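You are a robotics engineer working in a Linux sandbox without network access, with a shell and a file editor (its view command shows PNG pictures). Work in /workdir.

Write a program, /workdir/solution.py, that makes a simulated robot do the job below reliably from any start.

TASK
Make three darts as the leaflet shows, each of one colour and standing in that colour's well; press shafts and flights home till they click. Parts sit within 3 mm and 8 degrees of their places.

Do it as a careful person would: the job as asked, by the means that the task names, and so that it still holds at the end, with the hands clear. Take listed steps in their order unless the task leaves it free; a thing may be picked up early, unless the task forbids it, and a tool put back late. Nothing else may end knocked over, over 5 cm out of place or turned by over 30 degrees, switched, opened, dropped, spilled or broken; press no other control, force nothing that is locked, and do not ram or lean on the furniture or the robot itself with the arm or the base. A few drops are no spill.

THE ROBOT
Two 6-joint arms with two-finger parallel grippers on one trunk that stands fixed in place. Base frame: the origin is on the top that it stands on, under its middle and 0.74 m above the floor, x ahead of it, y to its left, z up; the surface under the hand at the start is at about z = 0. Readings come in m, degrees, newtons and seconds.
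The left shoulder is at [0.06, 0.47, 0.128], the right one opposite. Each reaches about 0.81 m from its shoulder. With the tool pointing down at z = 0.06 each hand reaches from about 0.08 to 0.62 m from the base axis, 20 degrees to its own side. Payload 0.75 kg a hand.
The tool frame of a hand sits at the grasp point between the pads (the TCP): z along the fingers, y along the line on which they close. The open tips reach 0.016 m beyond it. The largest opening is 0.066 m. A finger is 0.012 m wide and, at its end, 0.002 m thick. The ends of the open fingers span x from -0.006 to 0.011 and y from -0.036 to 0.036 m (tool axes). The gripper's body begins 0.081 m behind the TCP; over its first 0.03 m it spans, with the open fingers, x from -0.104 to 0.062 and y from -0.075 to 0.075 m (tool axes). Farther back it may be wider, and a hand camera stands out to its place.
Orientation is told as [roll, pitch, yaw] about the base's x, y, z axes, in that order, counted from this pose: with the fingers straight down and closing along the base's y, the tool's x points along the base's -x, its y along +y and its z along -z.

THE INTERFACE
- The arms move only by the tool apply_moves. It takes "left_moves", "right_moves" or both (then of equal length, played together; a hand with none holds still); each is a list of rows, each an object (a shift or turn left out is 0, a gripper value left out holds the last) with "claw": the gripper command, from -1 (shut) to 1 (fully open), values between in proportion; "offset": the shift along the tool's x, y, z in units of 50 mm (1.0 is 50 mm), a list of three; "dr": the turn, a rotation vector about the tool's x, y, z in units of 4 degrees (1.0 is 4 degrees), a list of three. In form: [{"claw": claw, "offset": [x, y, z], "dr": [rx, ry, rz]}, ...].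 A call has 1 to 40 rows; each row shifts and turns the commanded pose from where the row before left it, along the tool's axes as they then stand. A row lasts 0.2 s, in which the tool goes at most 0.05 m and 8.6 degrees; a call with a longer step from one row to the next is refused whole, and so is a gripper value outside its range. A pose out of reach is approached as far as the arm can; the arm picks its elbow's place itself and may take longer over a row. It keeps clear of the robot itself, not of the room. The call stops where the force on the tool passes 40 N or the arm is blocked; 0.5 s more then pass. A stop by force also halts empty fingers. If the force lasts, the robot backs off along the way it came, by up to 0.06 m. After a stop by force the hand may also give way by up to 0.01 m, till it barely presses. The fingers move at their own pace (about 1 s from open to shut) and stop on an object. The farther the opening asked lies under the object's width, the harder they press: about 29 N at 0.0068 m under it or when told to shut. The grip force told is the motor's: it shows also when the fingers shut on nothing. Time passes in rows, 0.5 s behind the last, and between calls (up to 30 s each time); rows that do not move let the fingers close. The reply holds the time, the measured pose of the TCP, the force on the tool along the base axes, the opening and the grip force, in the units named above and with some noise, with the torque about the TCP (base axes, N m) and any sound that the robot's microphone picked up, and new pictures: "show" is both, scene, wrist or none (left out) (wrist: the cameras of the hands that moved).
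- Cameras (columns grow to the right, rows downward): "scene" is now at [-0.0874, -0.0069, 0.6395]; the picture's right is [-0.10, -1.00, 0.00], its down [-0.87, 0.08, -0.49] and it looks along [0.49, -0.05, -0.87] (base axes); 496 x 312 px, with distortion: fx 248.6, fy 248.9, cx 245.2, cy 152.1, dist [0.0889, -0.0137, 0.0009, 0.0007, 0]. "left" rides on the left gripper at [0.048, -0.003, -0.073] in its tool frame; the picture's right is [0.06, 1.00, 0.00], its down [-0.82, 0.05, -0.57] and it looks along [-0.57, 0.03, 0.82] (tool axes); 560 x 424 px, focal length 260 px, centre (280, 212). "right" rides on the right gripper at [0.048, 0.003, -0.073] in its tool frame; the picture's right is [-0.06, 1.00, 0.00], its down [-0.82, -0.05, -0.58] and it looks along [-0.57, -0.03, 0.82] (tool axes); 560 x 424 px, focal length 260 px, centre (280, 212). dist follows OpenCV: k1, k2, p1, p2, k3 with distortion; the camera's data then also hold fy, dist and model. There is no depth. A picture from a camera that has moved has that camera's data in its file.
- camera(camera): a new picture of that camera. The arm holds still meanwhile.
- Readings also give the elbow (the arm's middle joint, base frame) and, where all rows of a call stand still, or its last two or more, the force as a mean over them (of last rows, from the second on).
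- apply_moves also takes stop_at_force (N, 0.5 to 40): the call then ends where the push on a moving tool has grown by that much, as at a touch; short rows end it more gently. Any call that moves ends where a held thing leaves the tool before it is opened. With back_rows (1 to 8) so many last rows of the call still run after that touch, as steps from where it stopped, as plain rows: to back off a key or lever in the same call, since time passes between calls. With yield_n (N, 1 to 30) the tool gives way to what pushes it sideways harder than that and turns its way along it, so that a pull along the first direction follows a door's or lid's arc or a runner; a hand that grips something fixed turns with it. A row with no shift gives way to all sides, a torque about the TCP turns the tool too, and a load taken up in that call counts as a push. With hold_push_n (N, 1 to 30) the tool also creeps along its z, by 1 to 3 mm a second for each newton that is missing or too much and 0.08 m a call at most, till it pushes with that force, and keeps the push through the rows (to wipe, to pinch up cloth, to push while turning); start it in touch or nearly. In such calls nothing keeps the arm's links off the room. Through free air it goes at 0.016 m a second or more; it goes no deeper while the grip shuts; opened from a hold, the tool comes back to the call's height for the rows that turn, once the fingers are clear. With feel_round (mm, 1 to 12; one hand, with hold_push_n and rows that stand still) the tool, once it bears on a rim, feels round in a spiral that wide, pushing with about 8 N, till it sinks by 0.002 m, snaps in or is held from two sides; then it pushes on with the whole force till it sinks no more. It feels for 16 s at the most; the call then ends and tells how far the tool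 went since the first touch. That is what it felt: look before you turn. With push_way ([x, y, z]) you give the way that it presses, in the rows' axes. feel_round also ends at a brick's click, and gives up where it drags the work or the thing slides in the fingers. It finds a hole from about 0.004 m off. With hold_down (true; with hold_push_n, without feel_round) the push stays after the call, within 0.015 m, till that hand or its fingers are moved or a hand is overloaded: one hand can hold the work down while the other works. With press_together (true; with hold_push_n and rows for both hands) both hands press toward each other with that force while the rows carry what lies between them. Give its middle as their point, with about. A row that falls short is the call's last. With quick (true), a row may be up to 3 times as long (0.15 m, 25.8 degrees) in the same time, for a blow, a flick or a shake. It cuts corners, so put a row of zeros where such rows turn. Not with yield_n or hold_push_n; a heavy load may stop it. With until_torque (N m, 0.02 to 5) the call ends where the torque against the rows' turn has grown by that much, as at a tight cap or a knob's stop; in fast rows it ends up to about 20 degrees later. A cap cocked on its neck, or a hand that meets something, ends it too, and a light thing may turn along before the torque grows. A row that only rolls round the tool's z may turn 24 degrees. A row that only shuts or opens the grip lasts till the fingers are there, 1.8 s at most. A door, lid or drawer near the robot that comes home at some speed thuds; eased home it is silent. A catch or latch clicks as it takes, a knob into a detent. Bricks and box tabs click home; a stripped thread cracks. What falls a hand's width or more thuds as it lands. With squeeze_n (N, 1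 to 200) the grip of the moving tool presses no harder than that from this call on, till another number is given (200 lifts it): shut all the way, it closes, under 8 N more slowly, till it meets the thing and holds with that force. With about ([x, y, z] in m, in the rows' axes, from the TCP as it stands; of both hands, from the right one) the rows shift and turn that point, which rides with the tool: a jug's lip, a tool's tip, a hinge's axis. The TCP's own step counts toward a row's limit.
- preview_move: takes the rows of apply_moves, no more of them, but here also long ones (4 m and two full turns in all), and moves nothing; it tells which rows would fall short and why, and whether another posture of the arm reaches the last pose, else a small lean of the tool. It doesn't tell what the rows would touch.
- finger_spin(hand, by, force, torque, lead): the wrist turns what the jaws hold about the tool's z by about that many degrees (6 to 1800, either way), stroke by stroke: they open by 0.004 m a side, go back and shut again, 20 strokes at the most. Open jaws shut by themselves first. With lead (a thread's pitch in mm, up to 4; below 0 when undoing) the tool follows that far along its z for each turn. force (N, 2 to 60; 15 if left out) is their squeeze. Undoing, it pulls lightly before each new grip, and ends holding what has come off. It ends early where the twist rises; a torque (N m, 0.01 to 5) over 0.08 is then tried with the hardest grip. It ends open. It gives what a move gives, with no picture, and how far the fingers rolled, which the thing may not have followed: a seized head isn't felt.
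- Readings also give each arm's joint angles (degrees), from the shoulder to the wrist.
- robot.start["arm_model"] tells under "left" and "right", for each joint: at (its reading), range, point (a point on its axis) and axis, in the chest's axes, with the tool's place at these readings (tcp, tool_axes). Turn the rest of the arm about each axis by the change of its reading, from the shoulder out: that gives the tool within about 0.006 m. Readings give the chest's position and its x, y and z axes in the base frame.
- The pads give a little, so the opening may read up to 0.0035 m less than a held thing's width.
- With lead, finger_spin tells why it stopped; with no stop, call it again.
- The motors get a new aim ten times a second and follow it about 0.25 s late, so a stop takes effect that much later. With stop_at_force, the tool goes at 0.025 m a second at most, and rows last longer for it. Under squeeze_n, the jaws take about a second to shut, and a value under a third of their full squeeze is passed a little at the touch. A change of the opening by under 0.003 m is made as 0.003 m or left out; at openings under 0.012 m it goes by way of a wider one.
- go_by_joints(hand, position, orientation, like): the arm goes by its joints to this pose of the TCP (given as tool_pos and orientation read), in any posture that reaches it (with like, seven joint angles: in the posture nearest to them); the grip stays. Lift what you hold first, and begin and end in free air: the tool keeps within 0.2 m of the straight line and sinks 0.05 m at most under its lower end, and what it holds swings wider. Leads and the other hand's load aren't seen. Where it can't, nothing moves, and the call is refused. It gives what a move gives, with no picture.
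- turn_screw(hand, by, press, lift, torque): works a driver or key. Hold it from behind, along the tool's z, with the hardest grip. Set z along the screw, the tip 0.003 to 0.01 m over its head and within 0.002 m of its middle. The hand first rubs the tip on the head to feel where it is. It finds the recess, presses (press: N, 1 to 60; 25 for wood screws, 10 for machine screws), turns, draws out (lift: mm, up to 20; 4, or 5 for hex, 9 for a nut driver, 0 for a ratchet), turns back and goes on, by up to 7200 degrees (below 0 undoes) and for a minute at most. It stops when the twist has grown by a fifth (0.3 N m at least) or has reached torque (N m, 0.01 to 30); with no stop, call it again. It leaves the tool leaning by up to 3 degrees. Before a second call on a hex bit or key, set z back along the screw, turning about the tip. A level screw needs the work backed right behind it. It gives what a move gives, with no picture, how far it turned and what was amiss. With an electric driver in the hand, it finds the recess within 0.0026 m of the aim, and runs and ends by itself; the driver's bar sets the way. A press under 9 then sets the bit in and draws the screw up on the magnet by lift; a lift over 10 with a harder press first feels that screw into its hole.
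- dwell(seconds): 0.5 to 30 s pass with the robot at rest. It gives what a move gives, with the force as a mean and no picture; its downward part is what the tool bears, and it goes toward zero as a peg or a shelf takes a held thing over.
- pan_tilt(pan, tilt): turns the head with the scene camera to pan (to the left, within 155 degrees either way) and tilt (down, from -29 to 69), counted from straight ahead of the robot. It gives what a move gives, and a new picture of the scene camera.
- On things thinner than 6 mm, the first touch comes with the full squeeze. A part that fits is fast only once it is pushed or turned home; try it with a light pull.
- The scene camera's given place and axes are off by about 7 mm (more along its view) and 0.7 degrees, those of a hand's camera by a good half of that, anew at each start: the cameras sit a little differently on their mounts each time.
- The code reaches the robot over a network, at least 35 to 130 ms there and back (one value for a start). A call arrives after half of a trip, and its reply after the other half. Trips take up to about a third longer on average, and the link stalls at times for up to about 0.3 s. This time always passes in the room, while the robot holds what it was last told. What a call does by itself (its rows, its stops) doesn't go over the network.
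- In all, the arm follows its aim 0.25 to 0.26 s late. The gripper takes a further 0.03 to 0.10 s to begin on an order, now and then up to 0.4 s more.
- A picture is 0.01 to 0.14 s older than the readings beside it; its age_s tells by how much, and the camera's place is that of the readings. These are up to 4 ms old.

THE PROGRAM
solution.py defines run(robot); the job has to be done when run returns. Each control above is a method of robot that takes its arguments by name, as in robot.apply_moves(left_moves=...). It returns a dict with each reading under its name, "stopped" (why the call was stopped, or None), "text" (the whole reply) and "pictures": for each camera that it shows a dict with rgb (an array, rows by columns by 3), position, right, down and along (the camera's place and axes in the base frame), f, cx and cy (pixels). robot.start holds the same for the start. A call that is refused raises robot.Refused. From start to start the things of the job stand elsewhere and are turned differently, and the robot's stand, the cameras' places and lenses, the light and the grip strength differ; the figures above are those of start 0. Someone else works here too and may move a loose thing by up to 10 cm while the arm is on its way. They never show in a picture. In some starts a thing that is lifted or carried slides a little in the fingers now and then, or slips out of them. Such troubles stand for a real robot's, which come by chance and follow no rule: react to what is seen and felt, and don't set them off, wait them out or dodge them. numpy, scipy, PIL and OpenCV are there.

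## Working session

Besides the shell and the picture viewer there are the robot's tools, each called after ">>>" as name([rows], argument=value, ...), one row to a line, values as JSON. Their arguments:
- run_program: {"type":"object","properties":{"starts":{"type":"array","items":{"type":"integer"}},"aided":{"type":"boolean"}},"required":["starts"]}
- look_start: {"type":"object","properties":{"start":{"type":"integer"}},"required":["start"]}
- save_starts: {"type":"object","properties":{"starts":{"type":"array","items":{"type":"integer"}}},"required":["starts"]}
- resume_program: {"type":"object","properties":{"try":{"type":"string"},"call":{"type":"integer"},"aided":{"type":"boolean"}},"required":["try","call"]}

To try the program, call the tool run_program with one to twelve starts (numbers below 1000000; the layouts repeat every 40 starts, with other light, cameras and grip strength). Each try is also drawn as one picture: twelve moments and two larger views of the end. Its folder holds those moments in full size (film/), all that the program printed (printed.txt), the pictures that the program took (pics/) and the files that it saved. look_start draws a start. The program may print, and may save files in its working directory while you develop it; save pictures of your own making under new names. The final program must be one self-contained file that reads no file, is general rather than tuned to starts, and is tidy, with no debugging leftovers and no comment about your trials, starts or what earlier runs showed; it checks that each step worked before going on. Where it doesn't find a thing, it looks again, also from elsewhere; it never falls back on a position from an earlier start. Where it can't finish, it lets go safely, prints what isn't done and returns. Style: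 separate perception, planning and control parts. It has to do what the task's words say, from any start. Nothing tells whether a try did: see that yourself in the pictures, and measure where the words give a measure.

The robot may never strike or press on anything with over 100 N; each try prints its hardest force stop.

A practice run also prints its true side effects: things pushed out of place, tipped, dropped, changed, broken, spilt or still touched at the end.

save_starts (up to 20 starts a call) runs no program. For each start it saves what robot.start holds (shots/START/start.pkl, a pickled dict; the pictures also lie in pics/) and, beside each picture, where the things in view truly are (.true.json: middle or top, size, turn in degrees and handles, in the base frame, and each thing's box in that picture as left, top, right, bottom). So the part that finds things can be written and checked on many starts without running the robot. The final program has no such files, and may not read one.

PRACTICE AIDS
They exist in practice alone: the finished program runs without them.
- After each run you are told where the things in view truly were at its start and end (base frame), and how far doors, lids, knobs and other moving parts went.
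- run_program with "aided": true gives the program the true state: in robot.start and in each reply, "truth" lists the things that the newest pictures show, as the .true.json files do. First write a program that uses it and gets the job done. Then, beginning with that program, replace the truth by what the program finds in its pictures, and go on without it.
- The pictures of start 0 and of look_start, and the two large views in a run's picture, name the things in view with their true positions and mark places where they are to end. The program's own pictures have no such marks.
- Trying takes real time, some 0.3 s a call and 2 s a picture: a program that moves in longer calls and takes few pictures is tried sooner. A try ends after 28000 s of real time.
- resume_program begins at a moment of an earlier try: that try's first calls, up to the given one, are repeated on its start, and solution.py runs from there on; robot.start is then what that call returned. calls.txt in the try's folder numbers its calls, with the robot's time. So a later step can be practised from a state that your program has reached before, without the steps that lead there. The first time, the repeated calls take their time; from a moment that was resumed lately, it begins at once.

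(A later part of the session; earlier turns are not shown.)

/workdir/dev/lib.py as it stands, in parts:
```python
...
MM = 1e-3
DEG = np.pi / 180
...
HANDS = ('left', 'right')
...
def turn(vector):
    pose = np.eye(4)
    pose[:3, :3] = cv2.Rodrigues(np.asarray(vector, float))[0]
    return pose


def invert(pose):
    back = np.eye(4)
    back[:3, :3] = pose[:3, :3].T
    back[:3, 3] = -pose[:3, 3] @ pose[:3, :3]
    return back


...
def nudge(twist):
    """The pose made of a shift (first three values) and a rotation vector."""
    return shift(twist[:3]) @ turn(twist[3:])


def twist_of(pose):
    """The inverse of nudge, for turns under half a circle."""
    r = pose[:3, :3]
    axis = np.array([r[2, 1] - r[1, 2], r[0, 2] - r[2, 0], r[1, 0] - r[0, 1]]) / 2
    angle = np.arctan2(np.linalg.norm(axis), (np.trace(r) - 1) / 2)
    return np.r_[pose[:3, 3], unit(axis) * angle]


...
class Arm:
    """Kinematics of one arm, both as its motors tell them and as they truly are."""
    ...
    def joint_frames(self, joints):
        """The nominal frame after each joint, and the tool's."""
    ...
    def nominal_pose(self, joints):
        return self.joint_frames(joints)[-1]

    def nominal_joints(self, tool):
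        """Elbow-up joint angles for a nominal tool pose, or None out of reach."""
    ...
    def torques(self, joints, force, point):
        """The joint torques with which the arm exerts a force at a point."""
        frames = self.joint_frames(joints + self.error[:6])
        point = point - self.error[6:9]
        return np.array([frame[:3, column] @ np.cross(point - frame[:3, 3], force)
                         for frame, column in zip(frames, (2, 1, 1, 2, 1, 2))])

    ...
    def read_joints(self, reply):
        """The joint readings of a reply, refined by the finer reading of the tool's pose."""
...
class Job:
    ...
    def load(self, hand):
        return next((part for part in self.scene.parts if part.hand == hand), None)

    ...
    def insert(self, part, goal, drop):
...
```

```bash
cd /workdir && cat > tmp/p1.py <<'E'
import sys; sys.path.insert(0,'dev')
from lib import *
import pickle
np.set_printoptions(precision=2,suppress=True,linewidth=200)
start,log=pickle.load(open('runs/023_start7/log.pkl','rb'))
print(log[319][2]['text']); print([k for k in log[319][2] if 'left' not in k and 'right' not in k])
for i,(n,k,r) in enumerate(log):
    t=r['text']
    for w in ('click','sound','hear','thud','slid','slip'):
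        if w in t.lower(): print(i+1,w,[l for l in t.split('\n') if w in l.lower()])
a=Arm('left')
for lo,hi in ((250,258),(283,293),(313,323)):
    q0=a.read_joints(log[lo-1][2]); p0=a.nominal_pose(q0)
    for i in range(lo,hi+1):
        r=log[i-1][2]; q=a.read_joints(r); print(i,(q-q0)/DEG,(a.nominal_pose(q)-p0)[:3,3]/MM,r['left_contact_force'],r['left_opening'])
    print(q0/DEG)
E
python tmp/p1.py
```

```text
clock: 477.7
left_tool_pos: [0.2877, 0.0728, 0.1429]
left_orientation: [1.7, 0.7, -94.9]
left_contact_force: [4.0, -5.8, 17.1]
left_ft_torque: [0.1, 0.0, -0.02]
left_opening: 0.0046
left_grip_force: 23.7
left_joint angles: [61.0, 20.3, 0.0, 78.5, -1.9, 80.8, -33.7]
left_elbow: [0.1379, 0.33, 0.3889]
right_tool_pos: [0.3845, 0.0415, 0.0874]
right_orientation: [-52.5, -30.4, -156.6]
right_contact_force: [-3.7, -3.7, 1.3]
right_ft_torque: [-0.07, 0.0, 0.05]
right_opening: 0.0661
right_grip_force: 0.1
right_joint angles: [41.4, 61.7, 0.0, 33.2, 58.2, 90.2, -149.4]
right_elbow: [0.279, -0.2772, 0.2179]
left joints allow a turn about the tool's z of: [140.0, -200.0]
chest position: [0.0002, 0.0002, 0.1279]
chest axes: [[1.0, 0.0, 0.0001], [0.0, 1.0, 0.0], [-0.0001, 0.0, 1.0]]
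head pan, tilt: [-4.4, 58.4]
heard: snap
['stopped', 'text', 'clock', 'chest position', 'chest axes', 'head pan, tilt', 'heard', 'truth', 'pictures']
254 hear ['heard: snap']
291 hear ['heard: snap']
320 hear ['heard: snap']
250 [0. 0. 0. 0. 0. 0.] [0. 0. 0.] [2.0, -1.7, 4.5] 0.0046
251 [-0.04  0.01  0.05 -0.08 -0.36  0.13] [-0.1 -1.   0.2] [1.5, -1.5, 5.6] 0.0046
252 [-0.   -0.14  0.04  0.15  0.69 -0.22] [-0.8  2.1 -0.1] [0.8, 0.1, 3.0] 0.0049
253 [-0.06 -0.26  0.09  0.58  1.44 -0.33] [-1.5  4.5 -0.7] [0.8, -0.1, 8.5] 0.0049
254 [-0.11 -0.21 -0.16  0.98  2.63 -0.32] [-2.3  7.  -1.7] [-1.8, 3.3, 13.4] 0.0049
255 [-0.09 -0.25 -0.15  1.41  3.25 -0.25] [-2.   9.3 -2.4] [-0.9, 1.7, 18.8] 0.0049
256 [-0.19 -0.21 -0.14  1.71  4.39 -0.37] [-3.8 12.3 -4.9] [-2.0, 3.1, 22.4] 0.0053
257 [-0.52  0.86  0.55  2.14  5.31 -0.18] [ -8.3  16.4 -22. ] [0.5, -0.6, 20.5] 0.0057
258 [-0.18  0.75  0.02 -0.14  1.05  0.09] [-3.5  1.7 -9.8] [0.2, -0.2, -3.6] 0.0049
[-63.95  28.68  71.08  -4.47  47.6    4.57]
283 [0. 0. 0. 0. 0. 0.] [0. 0. 0.] [2.2, -7.0, 2.8] 0.0049
284 [ 0.   -0.01  0.26  0.   -0.35 -0.01] [ 0.1 -0.2 -1.2] [4.1, -8.0, 6.2] 0.0049
285 [ 0.01 -0.21  0.72  0.   -1.12 -0.03] [ 0.5 -0.9 -1.6] [5.0, -9.6, 7.8] 0.0049
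286 [ 0.01 -0.31  0.95 -0.   -1.64 -0.05] [ 0.9 -1.7 -1.6] [3.5, -7.9, 10.2] 0.0049
287 [-0.01 -0.3   0.8   0.01 -0.5  -0.03] [-0.7  1.2 -1.6] [0.7, -2.9, 1.4] 0.0049
288 [ 0.01 -0.4   0.88  0.   -0.08  0.01] [-1.3  2.9 -1.4] [1.6, -1.6, 3.6] 0.0049
289 [ 0.05 -0.41  0.89 -0.09  0.22 -0.02] [-1.7  3.9 -1.6] [1.2, -0.3, 6.5] 0.0049
290 [ 0.07 -0.37  0.83 -0.19  0.44  0.03] [-2.1  4.3 -1.7] [2.6, -4.5, 14.9] 0.0049
291 [ 0.07 -0.3   0.92 -0.27  0.58 -0.04] [-2.7  4.9 -3. ] [1.8, -1.3, 18.0] 0.0049
292 [ 0.25 -0.04  1.03 -0.57  1.22  0.03] [-3.2  7.5 -6.4] [1.9, 0.5, 19.2] 0.0049
293 [ 0.14 -0.02  0.58 -0.2   0.44  0.1 ] [-1.1  3.6 -3.5] [0.9, -0.3, -3.3] 0.0049
[-64.08  28.97  64.64   2.22  75.57   0.26]
313 [0. 0. 0. 0. 0. 0.] [0. 0. 0.] [0.3, -1.6, 4.4] 0.0046
314 [-0.02  0.13  0.25  0.06 -0.29 -0.04] [ 0.  -0.  -2.3] [1.4, -1.8, 6.2] 0.0046
315 [ 0.    0.16  0.32  0.   -0.84  0.08] [ 0.8 -1.4 -2.9] [1.7, -3.9, 12.2] 0.0046
316 [-0.04  0.11  0.38  0.   -1.21  0.02] [ 1.  -2.5 -2.8] [2.7, -5.4, 15.4] 0.0046
317 [-0.12  0.02  0.53  0.   -0.55  0.06] [-1.  -0.2 -2.9] [-0.2, -1.3, 2.6] 0.0046
318 [-0.14  0.03  0.51  0.06 -0.46  0.03] [-1.1 -0.  -2.9] [3.0, -6.1, 8.0] 0.0046
319 [-0.16  0.    0.58  0.09 -0.27  0.02] [-1.6  0.8 -3. ] [3.4, -6.5, 13.1] 0.0046
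320 [-0.03 -0.03  0.84 -0.03 -0.31  0.16] [-1.5  2.  -4.1] [4.0, -5.8, 17.1] 0.0046
321 [ 0.06 -0.    0.83  0.   -0.11  0.15] [-1.1  3.  -4.3] [1.5, -1.1, 19.3] 0.0046
322 [ 0.19  0.29  1.07 -0.14  0.04  0.2 ] [-1.4  4.6 -7.9] [2.4, -3.1, 19.7] 0.0049
323 [ 0.18  0.28  0.89  0.12 -0.29  0.05] [ 0.3  3.3 -6.9] [-0.8, 2.3, -4.5] 0.0046
[-60.93  20.36  77.68   1.85  81.1   33.5 ]
```

```bash
cd /workdir && cat > tmp/p2.py <<'E'
import sys; sys.path.insert(0,'dev')
from lib import *
import pickle
np.set_printoptions(precision=2,suppress=True,linewidth=200)
start,log=pickle.load(open(sys.argv[1]+'/log.pkl','rb'))
h='left'; a=Arm(h); cmd=a.nominal_pose(a.read_joints(start)); D=[];T=[];Q=[];N=[]
for i,(n,k,r) in enumerate(log):
    if n!='apply_moves': continue
    for row in k.get(h+'_moves',[]): cmd=cmd@nudge(np.r_[np.array(row.get('offset',[0,0,0]))*0.05,np.array(row.get('dr',[0,0,0]))*4*DEG])
    q=a.read_joints(r); c=a.nominal_joints(cmd); fr=a.joint_frames(q); p=fr[-1][:3,3]; F=-np.array(r[h+'_contact_force']); M=-np.array(r[h+'_ft_torque'])
    tau=np.array([f[:3,col]@(np.cross(p-f[:3,3],F)+M) for f,col in zip(fr,(2,1,1,2,1,2))])
    D.append(c-q);T.append(tau);Q.append(q);N.append(i+1)
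    if 249<=i+1<=258 or 282<=i+1<=292 or 313<=i+1<=322: print(i+1,'c-q',(c-q)/DEG,'tau',tau,'lev',a.torques(q,-Z,p)[[1,2,3,4]])
E
python tmp/p2.py runs/023_start7
```

```text
249 c-q [ 0.6   0.7   0.32 -1.72 -0.36  1.61] tau [-0.18  1.68  1.32 -0.09  0.32 -0.05] lev [0.6  0.4  0.01 0.11]
250 c-q [ 0.57  0.82 -0.08 -1.76  0.03  1.7 ] tau [-0.66  2.39  2.07 -0.18  0.63 -0.03] lev [0.6  0.4  0.01 0.11]
251 c-q [ 0.59  0.93  0.25 -1.71 -0.11  1.62] tau [-0.4   3.    2.37 -0.13  0.62 -0.07] lev [0.6  0.4  0.01 0.11]
252 c-q [ 0.58  0.58 -0.41 -1.35  0.74  1.65] tau [-0.49  2.13  1.6   0.    0.71  0.05] lev [0.6  0.4  0.01 0.11]
253 c-q [ 0.64  1.35  0.06 -1.25  0.85  1.83] tau [-0.4   5.43  3.88  0.13  1.34  0.05] lev [0.59 0.4  0.01 0.1 ]
254 c-q [ 0.69  1.95  0.82 -1.1   0.52  1.9 ] tau [0.11 8.27 4.77 0.37 0.98 0.13] lev [0.59 0.4  0.01 0.1 ]
255 c-q [ 0.67  2.65  1.33 -0.99  0.76  1.9 ] tau [ 0.02 11.31  7.19  0.52  1.71  0.2 ] lev [0.59 0.4  0.01 0.1 ]
256 c-q [ 0.77  3.26  1.84 -0.75  0.49  2.09] tau [ 0.29 13.37  8.13  0.5   1.67  0.13] lev [0.59 0.39 0.01 0.1 ]
257 c-q [ 1.1   2.84  1.66 -0.64  0.43  1.97] tau [-0.18 12.13  8.21  0.3   2.13  0.13] lev [0.58 0.38 0.01 0.09]
258 c-q [ 0.75 -0.96 -0.9  -1.61 -0.48  1.28] tau [-0.01 -2.31 -1.53 -0.19 -0.48 -0.1 ] lev [0.6  0.4  0.01 0.1 ]
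282 c-q [ 0.82  0.06  0.07 -1.03 -0.17  1.44] tau [-0.16  1.51  2.31 -0.03  1.19  0.01] lev [ 0.53  0.34 -0.01  0.04]
283 c-q [ 0.82  0.07 -0.13 -1.02 -0.08  1.35] tau [0.63 1.18 2.32 0.26 1.35 0.01] lev [ 0.53  0.34 -0.01  0.04]
284 c-q [ 0.82  0.13  0.12 -1.02 -0.28  1.37] tau [-0.    2.86  3.74  0.01  1.7  -0.02] lev [ 0.53  0.34 -0.01  0.04]
285 c-q [ 0.82  0.37  0.14 -1.02 -0.05  1.39] tau [-0.11  3.69  4.69 -0.04  2.12  0.03] lev [ 0.54  0.34 -0.01  0.04]
286 c-q [ 0.82  0.53  0.4  -1.02 -0.07  1.4 ] tau [0.22 5.01 5.03 0.04 1.79 0.01] lev [ 0.54  0.34 -0.01  0.04]
287 c-q [ 0.84 -0.01 -0.7  -1.12  0.55  1.37] tau [0.38 1.01 1.42 0.19 0.94 0.01] lev [ 0.53  0.34 -0.01  0.04]
288 c-q [ 0.82  0.67 -0.37 -1.22  0.41  1.32] tau [-0.36  2.    1.8  -0.3   0.68 -0.04] lev [ 0.53  0.34 -0.01  0.04]
289 c-q [ 0.77  1.25  0.04 -1.23  0.38  1.33] tau [-0.54  3.56  2.48 -0.24  0.51  0.04] lev [ 0.53  0.33 -0.01  0.04]
290 c-q [ 0.76  1.79  0.53 -1.22  0.43  1.27] tau [-0.16  7.72  6.02 -0.29  1.45 -0.02] lev [ 0.53  0.33 -0.01  0.03]
291 c-q [ 0.76  2.29  0.86 -1.23  0.56  1.33] tau [-0.54  9.67  6.6  -0.41  1.17 -0.01] lev [ 0.53  0.33 -0.01  0.03]
292 c-q [ 0.57  2.61  1.18 -1.03  0.2   1.24] tau [-1.04 10.22  6.53 -0.6   0.77  0.02] lev [ 0.53  0.33 -0.01  0.03]
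313 c-q [ 0.81  0.85  0.07 -0.63 -0.14  1.29] tau [ 0.23  1.83  1.53 -0.02  0.15  0.01] lev [ 0.46  0.3  -0.01  0.  ]
314 c-q [ 0.83  0.82  0.25 -0.69 -0.37  1.33] tau [-0.17  2.55  2.14 -0.17  0.2   0.01] lev [ 0.46  0.3  -0.01  0.  ]
315 c-q [ 0.8   0.9   0.59 -0.63 -0.34  1.21] tau [ 0.23  5.35  4.49  0.02  0.68 -0.02] lev [ 0.46  0.3  -0.01  0.  ]
316 c-q [ 0.85  1.05  0.94 -0.63 -0.5   1.26] tau [ 0.15  6.74  5.83 -0.03  0.99  0.  ] lev [ 0.46  0.3  -0.01  0.01]
317 c-q [ 0.93  0.42 -0.39 -0.72  0.37  1.22] tau [0.38 1.46 1.32 0.16 0.5  0.01] lev [ 0.46  0.3  -0.01  0.  ]
318 c-q [ 0.95  0.91  0.01 -0.86  0.32  1.25] tau [0.17 3.68 4.17 0.05 1.49 0.02] lev [ 0.46  0.3  -0.01  0.  ]
319 c-q [ 0.97  1.44  0.33 -0.97  0.17  1.27] tau [ 0.13  5.92  5.73 -0.08  1.51 -0.01] lev [ 0.46  0.3  -0.01  0.  ]
320 c-q [ 0.84  1.97  0.45 -0.94  0.25  1.12] tau [-0.25  7.64  6.73 -0.3   1.33 -0.02] lev [ 0.46  0.3  -0.01  0.  ]
321 c-q [ 0.74  2.44  0.83 -1.05  0.09  1.13] tau [-0.32  8.91  6.26 -0.41  0.46 -0.02] lev [ 0.46  0.3  -0.01  0.  ]
322 c-q [ 0.62  2.65  0.97 -1.   -0.02  1.08] tau [-0.2   9.17  7.   -0.28  0.98 -0.03] lev [ 0.46  0.29 -0.01 -0.  ]
```

```bash
cd /workdir && cat > tmp/p3.py <<'E'
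import sys; sys.path.insert(0,'dev')
from lib import *
import pickle
from scipy.optimize import least_squares
np.set_printoptions(precision=2,suppress=True,linewidth=200)
for d in sys.argv[1:]:
  start,log=pickle.load(open(d+'/log.pkl','rb'))
  print(repr([r['heard'] for n,k,r in log if r.get('heard')]))
  for h in HANDS:
    a=Arm(h); q=a.read_joints(start); c0=a.nominal_pose(q); cmd=c0; C=[];Q=[];W=[]; way=np.zeros(6); prev=q
    for i,(n,k,r) in enumerate(log):
        if n!='apply_moves' or h+'_moves' not in k: continue
        big=0
        for row in k[h+'_moves']:
            m=np.r_[np.array(row.get('offset',[0,0,0]))*0.05,np.array(row.get('dr',[0,0,0]))*4*DEG]; cmd=cmd@nudge(m); big+=np.linalg.norm(m[:3])
            j=a.nominal_joints(cmd); step=j-prev; prev=j
        if big>0.03: C.append(cmd); Q.append(a.read_joints(r)); W.append(np.tanh(step/(0.3*DEG)))
    Q=np.array(Q);W=np.array(W)
    def grav(q):
        fr=a.joint_frames(q); return sum(a.torques(q,-Z*w,p) for w,p in ((10,(fr[1][:3,3]+fr[2][:3,3])/2),(7,(fr[2][:3,3]+fr[4][:3,3])/2),(8,(fr[4][:3,3]+fr[6][:3,3])/2)))
    G=np.array([grav(q) for q in Q])
    def res(x,full=False):
        E=c0@nudge(x)@invert(c0); D=np.array([a.nominal_joints(E@c) for c in C])-Q; out=[];co=[]
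        for j in range(6):
            A=np.c_[W[:,j],G[:,j],W[:,j]*np.abs(G[:,j])] if j in (1,2) else np.c_[W[:,j],G[:,j]] if j in (3,4) else W[:,j:j+1]
            p=np.linalg.lstsq(A,D[:,j],rcond=None)[0]; out.append(D[:,j]-A@p); co.append(p/DEG)
        return (np.array(out),co) if full else np.concatenate(out)/DEG
    s=least_squares(res,np.zeros(6),loss='soft_l1',f_scale=0.2); o,co=res(s.x,True); t=c0@nudge(s.x)
    print(h,len(C),'shift',(t-c0)[:3,3]/MM,'pos',t[:3,3]/MM,'rot vs plumb',twist_of(t@turn(Y*np.pi))[3:]/DEG,'meas',start[h+'_orientation'],'\n   rms',o.std(1)/DEG,'was',res(np.zeros(6),True)[0].std(1)/DEG,co)
E
python tmp/p3.py runs/023_start7 runs/015_start0 runs/015_start3
```

```text
['snap', 'snap', 'snap']
left 56 shift [-3.22 -0.01  7.51] pos [316.18 150.19 229.31] rot vs plumb [ 0.03 -0.76 -0.31] meas [0.8, 0.5, -0.2] 
   rms [0.38 0.56 0.39 0.37 0.25 0.63] was [0.46 0.57 0.41 0.73 0.25 0.78] [array([0.29]), array([ 0.39, -0.17,  0.05]), array([ 0.8 , -0.02, -0.09]), array([ 0.45, -0.31]), array([0.26, 0.1 ]), array([0.29])]
right 34 shift [ 0.33 -0.81  7.46] pos [ 320.33 -149.81  272.96] rot vs plumb [ 0.29 -0.18  0.33] meas [-0.6, 0.5, 0.3] 
   rms [0.2  0.21 0.28 0.21 0.26 0.24] was [0.26 0.31 0.47 0.37 0.3  0.35] [array([0.12]), array([ 0.32, -0.14,  0.08]), array([ 1.18, -0.21, -0.2 ]), array([ 0.26, -0.67]), array([ 0.33, -0.02]), array([0.27])]Traceback (most recent call last):
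  File "/workdir/tmp/p3.py", line 7, in <module>
    start,log=pickle.load(open(d+'/log.pkl','rb'))
    ^^^^^^^^^
ValueError: too many values to unpack (expected 2)
```

```bash
cd /workdir && ls && wc -l src/*.py && cat src/00_head.py src/10_geometry.py src/20_arm.py src/30_things.py
```

```text
dev
pics
runs
shots
solution.py
src
start0
tmp
   32 src/00_head.py
  157 src/10_geometry.py
  133 src/20_arm.py
  125 src/30_things.py
  178 src/40_pictures.py
  169 src/45_calibration.py
  287 src/50_parts.py
   98 src/60_routes.py
  235 src/65_grips.py
  149 src/70_rig.py
  247 src/80_job.py
 1810 total
"""Assembles three darts in their stand with a two-armed robot.

The robot first photographs the table with both hand cameras. From these
pictures it finds the furniture and the parts, and works out how far its arms
truly are from their readings. It then follows the leaflet: noses, shafts,
collars, flights. One hand carries a part while the other watches it from the
side, and every step is checked before the next begins.

Lengths are in metres, angles in radians, poses are 4 x 4 matrices in the base
frame. A part's frame sits at its lower end with z along its axis.
"""
import copy
import functools
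import itertools
from collections import Counter
from dataclasses import dataclass, field

import cv2
import numpy as np
from scipy.spatial import ConvexHull

MM = 1e-3
DEG = np.pi / 180
X, Y, Z = np.eye(3)
HANDS = ('left', 'right')
COLOURS = ('red', 'blue', 'green')


class Setback(Exception):
    """A step did not work and has to be looked at again."""


# =============================================================================
# Geometry
# =============================================================================

def shift(vector):
    pose = np.eye(4)
    pose[:3, 3] = vector
    return pose


def turn(vector):
    pose = np.eye(4)
    pose[:3, :3] = cv2.Rodrigues(np.asarray(vector, float))[0]
    return pose


def invert(pose):
    back = np.eye(4)
    back[:3, :3] = pose[:3, :3].T
    back[:3, 3] = -pose[:3, 3] @ pose[:3, :3]
    return back


def carry(pose, points):
    return np.asarray(points) @ pose[:3, :3].T + pose[:3, 3]


def unit(vectors):
    return vectors / (np.linalg.norm(vectors, axis=-1, keepdims=True) + 1e-12)


def angle_between(a, b):
    return np.arccos(np.clip(unit(a) @ unit(b), -1, 1))


def wrap(angle, period=2 * np.pi):
    return (angle + period / 2) % period - period / 2


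def nudge(twist):
    """The pose made of a shift (first three values) and a rotation vector."""
    return shift(twist[:3]) @ turn(twist[3:])


def twist_of(pose):
    """The inverse of nudge, for turns under half a circle."""
    r = pose[:3, :3]
    axis = np.array([r[2, 1] - r[1, 2], r[0, 2] - r[2, 0], r[1, 0] - r[0, 1]]) / 2
    angle = np.arctan2(np.linalg.norm(axis), (np.trace(r) - 1) / 2)
    return np.r_[pose[:3, 3], unit(axis) * angle]


def twist_map(pose):
    """Converts a small twist in the axes of pose into one about the base origin."""
    axes = pose[:3, :3]
    return np.block([[axes, np.cross(pose[:3, 3], axes.T).T], [np.zeros((3, 3)), axes]])


def flat_pose(x, y, yaw):
    return shift([x, y, 0]) @ turn(Z * yaw)


def yaw_of(vector):
    return np.arctan2(vector[1], vector[0])


def box(xs, ys, zs):
    """Corners of a box whose bounds are given in millimetres."""
    return np.array(list(itertools.product(xs, ys, zs))) * MM


def circle(radius, height, sides=24):
    angles = np.arange(sides) * 2 * np.pi / sides
    return np.c_[radius * np.cos(angles), radius * np.sin(angles), np.full(sides, height)]


def cylinder(radius, bottom, top, sides=24):
    return np.vstack([circle(radius, bottom, sides), circle(radius, top, sides)])


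class Solid:
    """A union of convex pieces, each given by its corners.

    It is kept as bounding planes and as points along the edges. Each point
    knows the two planes that meet there and the length of edge it stands for.
    """

    def __init__(self, *pieces, spacing=4 * MM):
        planes, points, faces, lengths, self.starts = [], [], [], [], []
        for corners in pieces:
            hull = ConvexHull(corners)
            own, face = np.unique(hull.equations.round(6) + 0.0, axis=0, return_inverse=True)
            face = face.ravel() + len(planes)
            self.starts.append(len(planes))
            planes.extend(own)
            for i, k in zip(*np.nonzero(face[:, None] < face[hull.neighbors])):
                a, b = corners[np.delete(hull.simplices[i], k)]
                length = np.linalg.norm(b - a)
                count = int(length / spacing) + 1
                points.extend(a + np.outer(np.arange(count) + 0.5, b - a) / count)
                faces += [(face[i], face[hull.neighbors[i, k]])] * count
                lengths += [length / count] * count
        self.planes, self.faces, self.lengths = map(np.array, (planes, faces, lengths))
        self.points = np.vstack([points, *pieces])
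        self.piece_ends = len(points) + np.cumsum([0] + [len(corners) for corners in pieces])
        self.centre = (self.points.min(0) + self.points.max(0)) / 2
        self.radius = np.linalg.norm(self.points - self.centre, axis=1).max()

    def at(self, pose):
        moved = copy.copy(self)
        moved.planes = self.planes @ invert(pose)
        moved.points = carry(pose, self.points)
        moved.centre = carry(pose, self.centre)
        return moved

    def pieces(self):
        return np.split(self.points, self.piece_ends)[1:-1]

    def distance(self, points):
        """A lower bound of each point's distance, negative inside."""
        heights = self.planes[:, :3] @ points.T + self.planes[:, 3:]
        return np.maximum.reduceat(heights, self.starts).min(0)

    def gap(self, other, enough):
        """The room between two solids, reckoned up to `enough`."""
        if np.linalg.norm(self.centre - other.centre) > self.radius + other.radius + enough:
            return enough
        for a, b in ((self, other), (other, self)):
            near = ((a.points - b.centre) ** 2).sum(1) < (b.radius + enough) ** 2
            if near.any():
                enough = min(enough, b.distance(a.points[near]).min())
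        return enough

    def blocks(self, eye, points, margin=0.0, upto=1.0):
        """Which lines of sight meet the solid, followed `upto` times as far as their points."""
        rays = points - eye
        towards = self.centre - eye
        hit = towards @ towards - (unit(rays) @ towards) ** 2 < (self.radius + margin) ** 2
        if hit.any():
            slopes = self.planes[:, :3] @ rays[hit].T + 1e-12
            crossings = (margin - self.planes @ np.r_[eye, 1])[:, None] / slopes
            enter = np.maximum.reduceat(np.where(slopes < 0, crossings, 0), self.starts)
            leave = np.minimum.reduceat(np.where(slopes > 0, crossings, upto), self.starts)
            hit[hit] = (np.maximum(enter, 0) < np.minimum(leave, upto)).any(0)
        return hit

    def contour(self, eye):
        """Points where lines of sight graze the pieces, with outward normals and edge vectors."""
        facing = self.planes @ np.r_[eye, 1] > 0
        kept = np.nonzero(facing[self.faces[:, 0]] != facing[self.faces[:, 1]])[0]
        first, second = self.planes[self.faces[kept].T, :3]
        along = unit(np.cross(first, second))
        outward = unit(np.cross(along, self.points[kept] - eye))
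        outward *= np.sign((outward * (first + second)).sum(1, keepdims=True))
        return self.points[kept], outward, along * self.lengths[kept, None]


# =============================================================================
# The robot's arms
# =============================================================================

UPPER_ARM, FOREARM, HAND_LENGTH = np.hypot(0.3, 0.05955), 0.3, 0.1997
ELBOW_CRANK = np.arctan2(0.05955, 0.3)
# Usable joint ranges; the waist counts towards the robot's middle.
JOINT_LOW = np.array([-50, -60, 24, -150, 14, -166]) * DEG
JOINT_HIGH = np.array([75.5, 64, 152, 150, 119, 166]) * DEG
STIFFNESS = np.array([41, 265, 227, 11, 37, 10.0])      # N m per radian
FULL_OPENING = 66 * MM
TIP = 16.3 * MM                     # how far the fingertips reach beyond the TCP
CAMERA_PLACE = np.array([48, 0, -73]) * MM

# How far an arm may be from its readings: six joint zeros, the place of its
# foot, and the shift and turn of its camera on the mount.
ARM_ERROR_SPREAD = np.r_[np.array([1.5, 1, 1, 4, 4, 4]) * DEG, [5 * MM] * 3,
                         np.array([2.2, 2.2, 4.5]) * MM, [0.35 * DEG] * 3]


def finger_solid(side):
    """A finger with its gripping face in the plane y = 0."""
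    sections = [box((-3.5, 9), (0, 2), (16.3,)), box((-8, 12), (0, 10), (0,)),
                box((-18, 17), (0, 21), (-20,)), box((-30, 25), (0, 29), (-43,)),
                box((-20, 15), (0, 29), (-70,))]
    return Solid(np.vstack(sections) * [1, side, 1])


FINGERS = {side: finger_solid(side) for side in (-1, 1)}
# The outline of a fingertip as the hand's camera sees it.
FINGERTIP_RIM = np.array([(11.4, 10, 0), (8.9, 0, 16.5), (-1.6, 0, 16.5), (-4.5, 0, 0)]) * MM
GRIPPER_BODY = Solid(box((-30, 20), (-75, 75), (-97, -70)),        # rail
                     box((-42, 25), (-37, 37), (-225, -97)),       # motor and wrist
                     box((-125, -42), (-25, 25), (-137, -92)),     # bracket
                     spacing=8 * MM)
CAMERA_BODY = Solid(box((20, 62), (-13, 13), (-95, -70)), spacing=8 * MM)
ELBOW_BODY = Solid(box((-22, 60), (-36, 36), (200, 322)), spacing=20 * MM)
FOREARM_BODY = Solid(cylinder(0.04, -0.02, 0.32, sides=8), spacing=20 * MM)


def gripper_solids(tool, opening):
    fingers = [FINGERS[side].at(tool @ shift(Y * side * opening / 2)) for side in FINGERS]
    return fingers + [GRIPPER_BODY.at(tool), CAMERA_BODY.at(tool)]


def tool_turn(heading, tilt, roll=0.0):
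    """Fingers tilted from straight down towards a heading; unrolled, the camera is below."""
    return turn(Z * heading) @ turn(Y * (np.pi - tilt)) @ turn(Z * roll)


class Arm:
    """Kinematics of one arm, both as its motors tell them and as they truly are."""

    def __init__(self, hand):
        self.hand = hand
        self.side = 1 if hand == 'left' else -1
        self.shoulder = np.array([0.06, 0.47 * self.side, 0.128])
        self.error = np.zeros(len(ARM_ERROR_SPREAD))

    def joint_frames(self, joints):
        """The nominal frame after each joint, and the tool's."""
        frames, frame = [], shift(self.shoulder)
        reaches = (0 * Z, 0 * Z, np.array([0.05955, 0, 0.3]), 0 * Z, FOREARM * Z, 0 * Z)
        for angle, axis, reach in zip(joints, (Z, Y, Y, Z, Y, Z), reaches):
            link = turn(axis * angle)
            link[:3, 3] = reach
            frame = frame @ link
            frames.append(frame)
        return frames + [frame @ shift(Z * HAND_LENGTH)]

    def nominal_pose(self, joints):
        return self.joint_frames(joints)[-1]

    def nominal_joints(self, tool):
        """Elbow-up joint angles for a nominal tool pose, or None out of reach."""
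        wrist = tool[:3, 3] - tool[:3, 2] * HAND_LENGTH - self.shoulder
        cosine = (wrist @ wrist - UPPER_ARM ** 2 - FOREARM ** 2) / (2 * UPPER_ARM * FOREARM)
        if abs(cosine) > 1:
            return None
        bend = np.arccos(cosine)
        waist = yaw_of(wrist)
        lean = (np.arctan2(np.hypot(*wrist[:2]), wrist[2])
                - np.arctan2(FOREARM * np.sin(bend), UPPER_ARM + FOREARM * cosine))
        rest = (turn(Z * waist) @ turn(Y * (lean + bend)))[:3, :3].T @ tool[:3, :3]
        return np.array([waist, lean - ELBOW_CRANK, bend + ELBOW_CRANK, yaw_of(rest[:, 2]),
                         np.arccos(np.clip(rest[2, 2], -1, 1)),
                         np.arctan2(rest[2, 1], -rest[2, 0])])

    def pose(self, joints, error=None):
        """Where the tool truly is at these joint readings."""
        error = self.error if error is None else error
        return shift(error[6:9]) @ self.nominal_pose(joints + error[:6])

    def joints_for(self, tool):
        """The joint readings that truly give a tool pose, or None where there are none."""
        joints = self.nominal_joints(shift(-self.error[6:9]) @ tool)
        if joints is None:
            return None
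        joints -= self.error[:6]
        ranged = joints * (-self.side, 1, 1, 1, 1, 1)
        return joints if (ranged > JOINT_LOW).all() and (ranged < JOINT_HIGH).all() else None

    def camera_pose(self, joints, reported, error=None):
        """Where the hand camera truly is, given its reported pose."""
        error = self.error if error is None else error
        mount = invert(self.nominal_pose(joints)) @ reported
        return self.pose(joints, error) @ mount @ nudge(error[9:])

    def torques(self, joints, force, point):
        """The joint torques with which the arm exerts a force at a point."""
        frames = self.joint_frames(joints + self.error[:6])
        point = point - self.error[6:9]
        return np.array([frame[:3, column] @ np.cross(point - frame[:3, 3], force)
                         for frame, column in zip(frames, (2, 1, 1, 2, 1, 2))])

    def solids(self, joints, opening):
        """The two fingers, the gripper's body, its camera, the forearm and the elbow."""
        frames = self.joint_frames(joints + self.error[:6])
        foot = shift(self.error[6:9])
        return gripper_solids(foot @ frames[-1], opening) + [FOREARM_BODY.at(foot @ frames[3]),
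                                                             ELBOW_BODY.at(foot @ frames[1])]

    def read_joints(self, reply):
        """The joint readings of a reply, refined by the finer reading of the tool's pose."""
        roll, pitch, yaw = np.array(reply[self.hand + '_orientation']) * DEG
        tool = (shift(reply[self.hand + '_tool_pos']) @ turn(Z * yaw) @ turn(Y * pitch)
                @ turn(X * roll) @ turn(Y * np.pi))
        signs = np.array([-self.side, 1, 1, -self.side, 1, -self.side])
        coarse = np.delete(reply[self.hand + '_joint angles'], 2) * signs * DEG
        fine = self.nominal_joints(tool)
        return fine if fine is not None and np.abs(fine - coarse).max() < DEG else coarse


# =============================================================================
# The things of the job
# =============================================================================

STAND_TOP, BOARD_TOP, RACK_TOP = 32 * MM, 8.5 * MM, 33 * MM
WELL_FLOOR, RACK_FLOOR = 22 * MM, 11 * MM
WELL_PLACES = dict(zip(COLOURS, np.outer([75, 0, -75], Y) * MM))
RACK_HOLES = box((60,), (-65, 0, 65), (0,)) + Z * RACK_FLOOR
RING_RADIUS, RING_INNER_RADIUS = 17.7 * MM, 11.35 * MM

STAND = Solid(box((-40, 40), (-115, 115), (0, STAND_TOP / MM)))
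RING = Solid(cylinder(RING_RADIUS, STAND_TOP - 0.05 * MM, STAND_TOP, sides=36))
RING_HOLE = Solid(cylinder(RING_INNER_RADIUS, STAND_TOP - 0.05 * MM, STAND_TOP, sides=36))
BOARD_SIZE = np.array([300, 220]) * MM
BOARD = Solid(box((-150, 150), (-110, 110), (0, BOARD_TOP / MM)), spacing=6 * MM)
RACK = Solid(box((45, 75), (-90, 90), (0, RACK_TOP / MM)))
PINS = Solid(*(cylinder(2.8 * MM, 0, 21 * MM, sides=6) + place
               for place in box((48, -61), (-65, 0, 65), (0,))))
TABLE = Solid(box((-500, 900), (-900, 900), (-100, 0)), spacing=9)
# The leaflet and the room's corner, seen from midway between the two boards.
LEAFLET = Solid(np.vstack([box((149, 344), (-213, 213), (0,)),
                           box((320, 344), (-213, 213), (266,))]), spacing=8 * MM)
WALLS = Solid(box((375, 900), (-900, 900), (0, 900)), box((-900, 900), (620, 900), (0, 900)),
              spacing=9)
# The head's mast and the feet of the arms.
TRUNK = [Solid(cylinder(0.052, 0, 0.11, sides=12), cylinder(0.04, 0, 0.7, sides=8), spacing=15 * MM),
         *(Solid(cylinder(0.105, 0, 0.02, sides=12), cylinder(0.08, 0, 0.19, sides=12),
                 spacing=15 * MM).at(shift(Arm(hand).shoulder * (1, 1, 0))) for hand in HANDS)]


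class Kind:
    """The shape of a kind of part: a cylinder, maybe with fins, and with holes at its ends (0 or 1).

    The fingertips hold it no lower than `lowest_grip`. `body` is the piece of the
    cylinder that shows its colour.
    """

    def __init__(self, name, radius, length, lowest_grip=0.0, fins=(), holes=(), bore=MM, body=None):
        self.name, self.radius, self.length = name, radius, length
        self.lowest_grip, self.holes = lowest_grip, holes
        self.solid = Solid(cylinder(radius, 0, length), *fins, spacing=2 * MM)
        self.painted = self.solid if body is None else Solid(body, spacing=2 * MM)
        self.mouths = {end: Solid(cylinder(bore, -0.02 * MM, 0.02 * MM, sides=16)).at(
            shift(Z * abs(end * length - 0.4 * MM))) for end in holes}


FIN = np.array([(r, y, z) for r, z in ((5, 2), (17.3, 14), (19.6, 32), (5, 32))
                for y in (-0.6, 0.6)]) * MM
PLUG = 12 * MM      # the dark lower end of a shaft
WELL = Kind('well', RING_RADIUS, 0.05 * MM)     # seen by its painted ring
NOSE = Kind('nose', 8.7 * MM, 28 * MM, 13 * MM, holes=(1,), bore=3.2 * MM,
            body=np.vstack([circle(8.55 * MM, 0), circle(7.95 * MM, 28 * MM)]))
SHAFT = Kind('shaft', 3 * MM, 120 * MM, 96 * MM, body=cylinder(3 * MM, PLUG, 120 * MM))
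COLLAR = Kind('collar', 7.25 * MM, 11 * MM, 1.8 * MM, holes=(0, 1), bore=3.7 * MM)
FLIGHT = Kind('flight', 5.65 * MM, 52 * MM, 34.5 * MM,
              fins=[carry(turn(Z * k * 120 * DEG), FIN) for k in range(3)])


@dataclass(eq=False)
class Part:
    """A part and what is known of it."""
    kind: Kind
    colour: str
    pose: np.ndarray = None     # None while it is not known where it is
    dart: str = None            # the dart it has become part of
    views: list = field(default_factory=list)       # the best pictures of it as it is now
    hand: str = None            # the hand that carries it
    held: np.ndarray = None     # its pose in that hand's tool frame

    def __str__(self):
        return f'{self.colour} {self.kind.name}'

    def solid(self):
        return self.kind.solid.at(self.pose)

    def stands(self):
        return abs(self.pose[2, 2]) > 0.8

    def point(self, share):
        """A point on the axis: 0 is the lower end and 1 the upper."""
        return carry(self.pose, Z * share * self.kind.length)


class Scene:
    """Where the furniture and the parts are."""

    def __init__(self, stand, boards):
        self.stand = stand
        self.boards = boards        # poses of the shafts' board and the flights' board
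        self.parts = [Part(kind, 'brass' if kind is COLLAR else colour)
                      for kind in (NOSE, SHAFT, COLLAR, FLIGHT) for colour in COLOURS]
        left, right = (board[:3, 3] for board in boards)
        middle = flat_pose(*(left + right)[:2] / 2, yaw_of(left - right) - 90 * DEG)
        self.leaflet = LEAFLET.at(middle)
        self.fixtures = [RACK.at(boards[0]), PINS.at(boards[1]), self.leaflet, WALLS.at(middle), *TRUNK]

    def well(self, colour):
        return Part(WELL, colour, self.stand @ shift(WELL_PLACES[colour] + Z * STAND_TOP), dart=colour)

    def missing(self):
        return [part for part in self.parts if part.pose is None and not part.hand]

    def tops(self, sunk=0.0):
        """The flat things that parts may rest on."""
        placed = zip((STAND, TABLE, BOARD, BOARD), (self.stand, np.eye(4), *self.boards))
        return [solid.at(shift(-Z * sunk) @ pose) for solid, pose in placed]

    def others(self, part=None):
        return [other for other in self.parts if other is not part and other.pose is not None]

    def things(self, part=None):
        """Everything that stands on the tops, save one part."""
        return self.fixtures + [other.solid() for other in self.others(part)]

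    def floor(self, point):
        """The height of the top that lies under a point."""
        for solid, pose in zip((STAND, BOARD, BOARD), (self.stand, *self.boards)):
            if solid.distance(carry(invert(pose), [(point[0], point[1], MM)]))[0] < 0:
                return STAND_TOP if solid is STAND else BOARD_TOP
        return 0.0

    def fitted(self, dart, kind):
        return next((part for part in self.parts if part.dart == dart and part.kind is kind), None)
```

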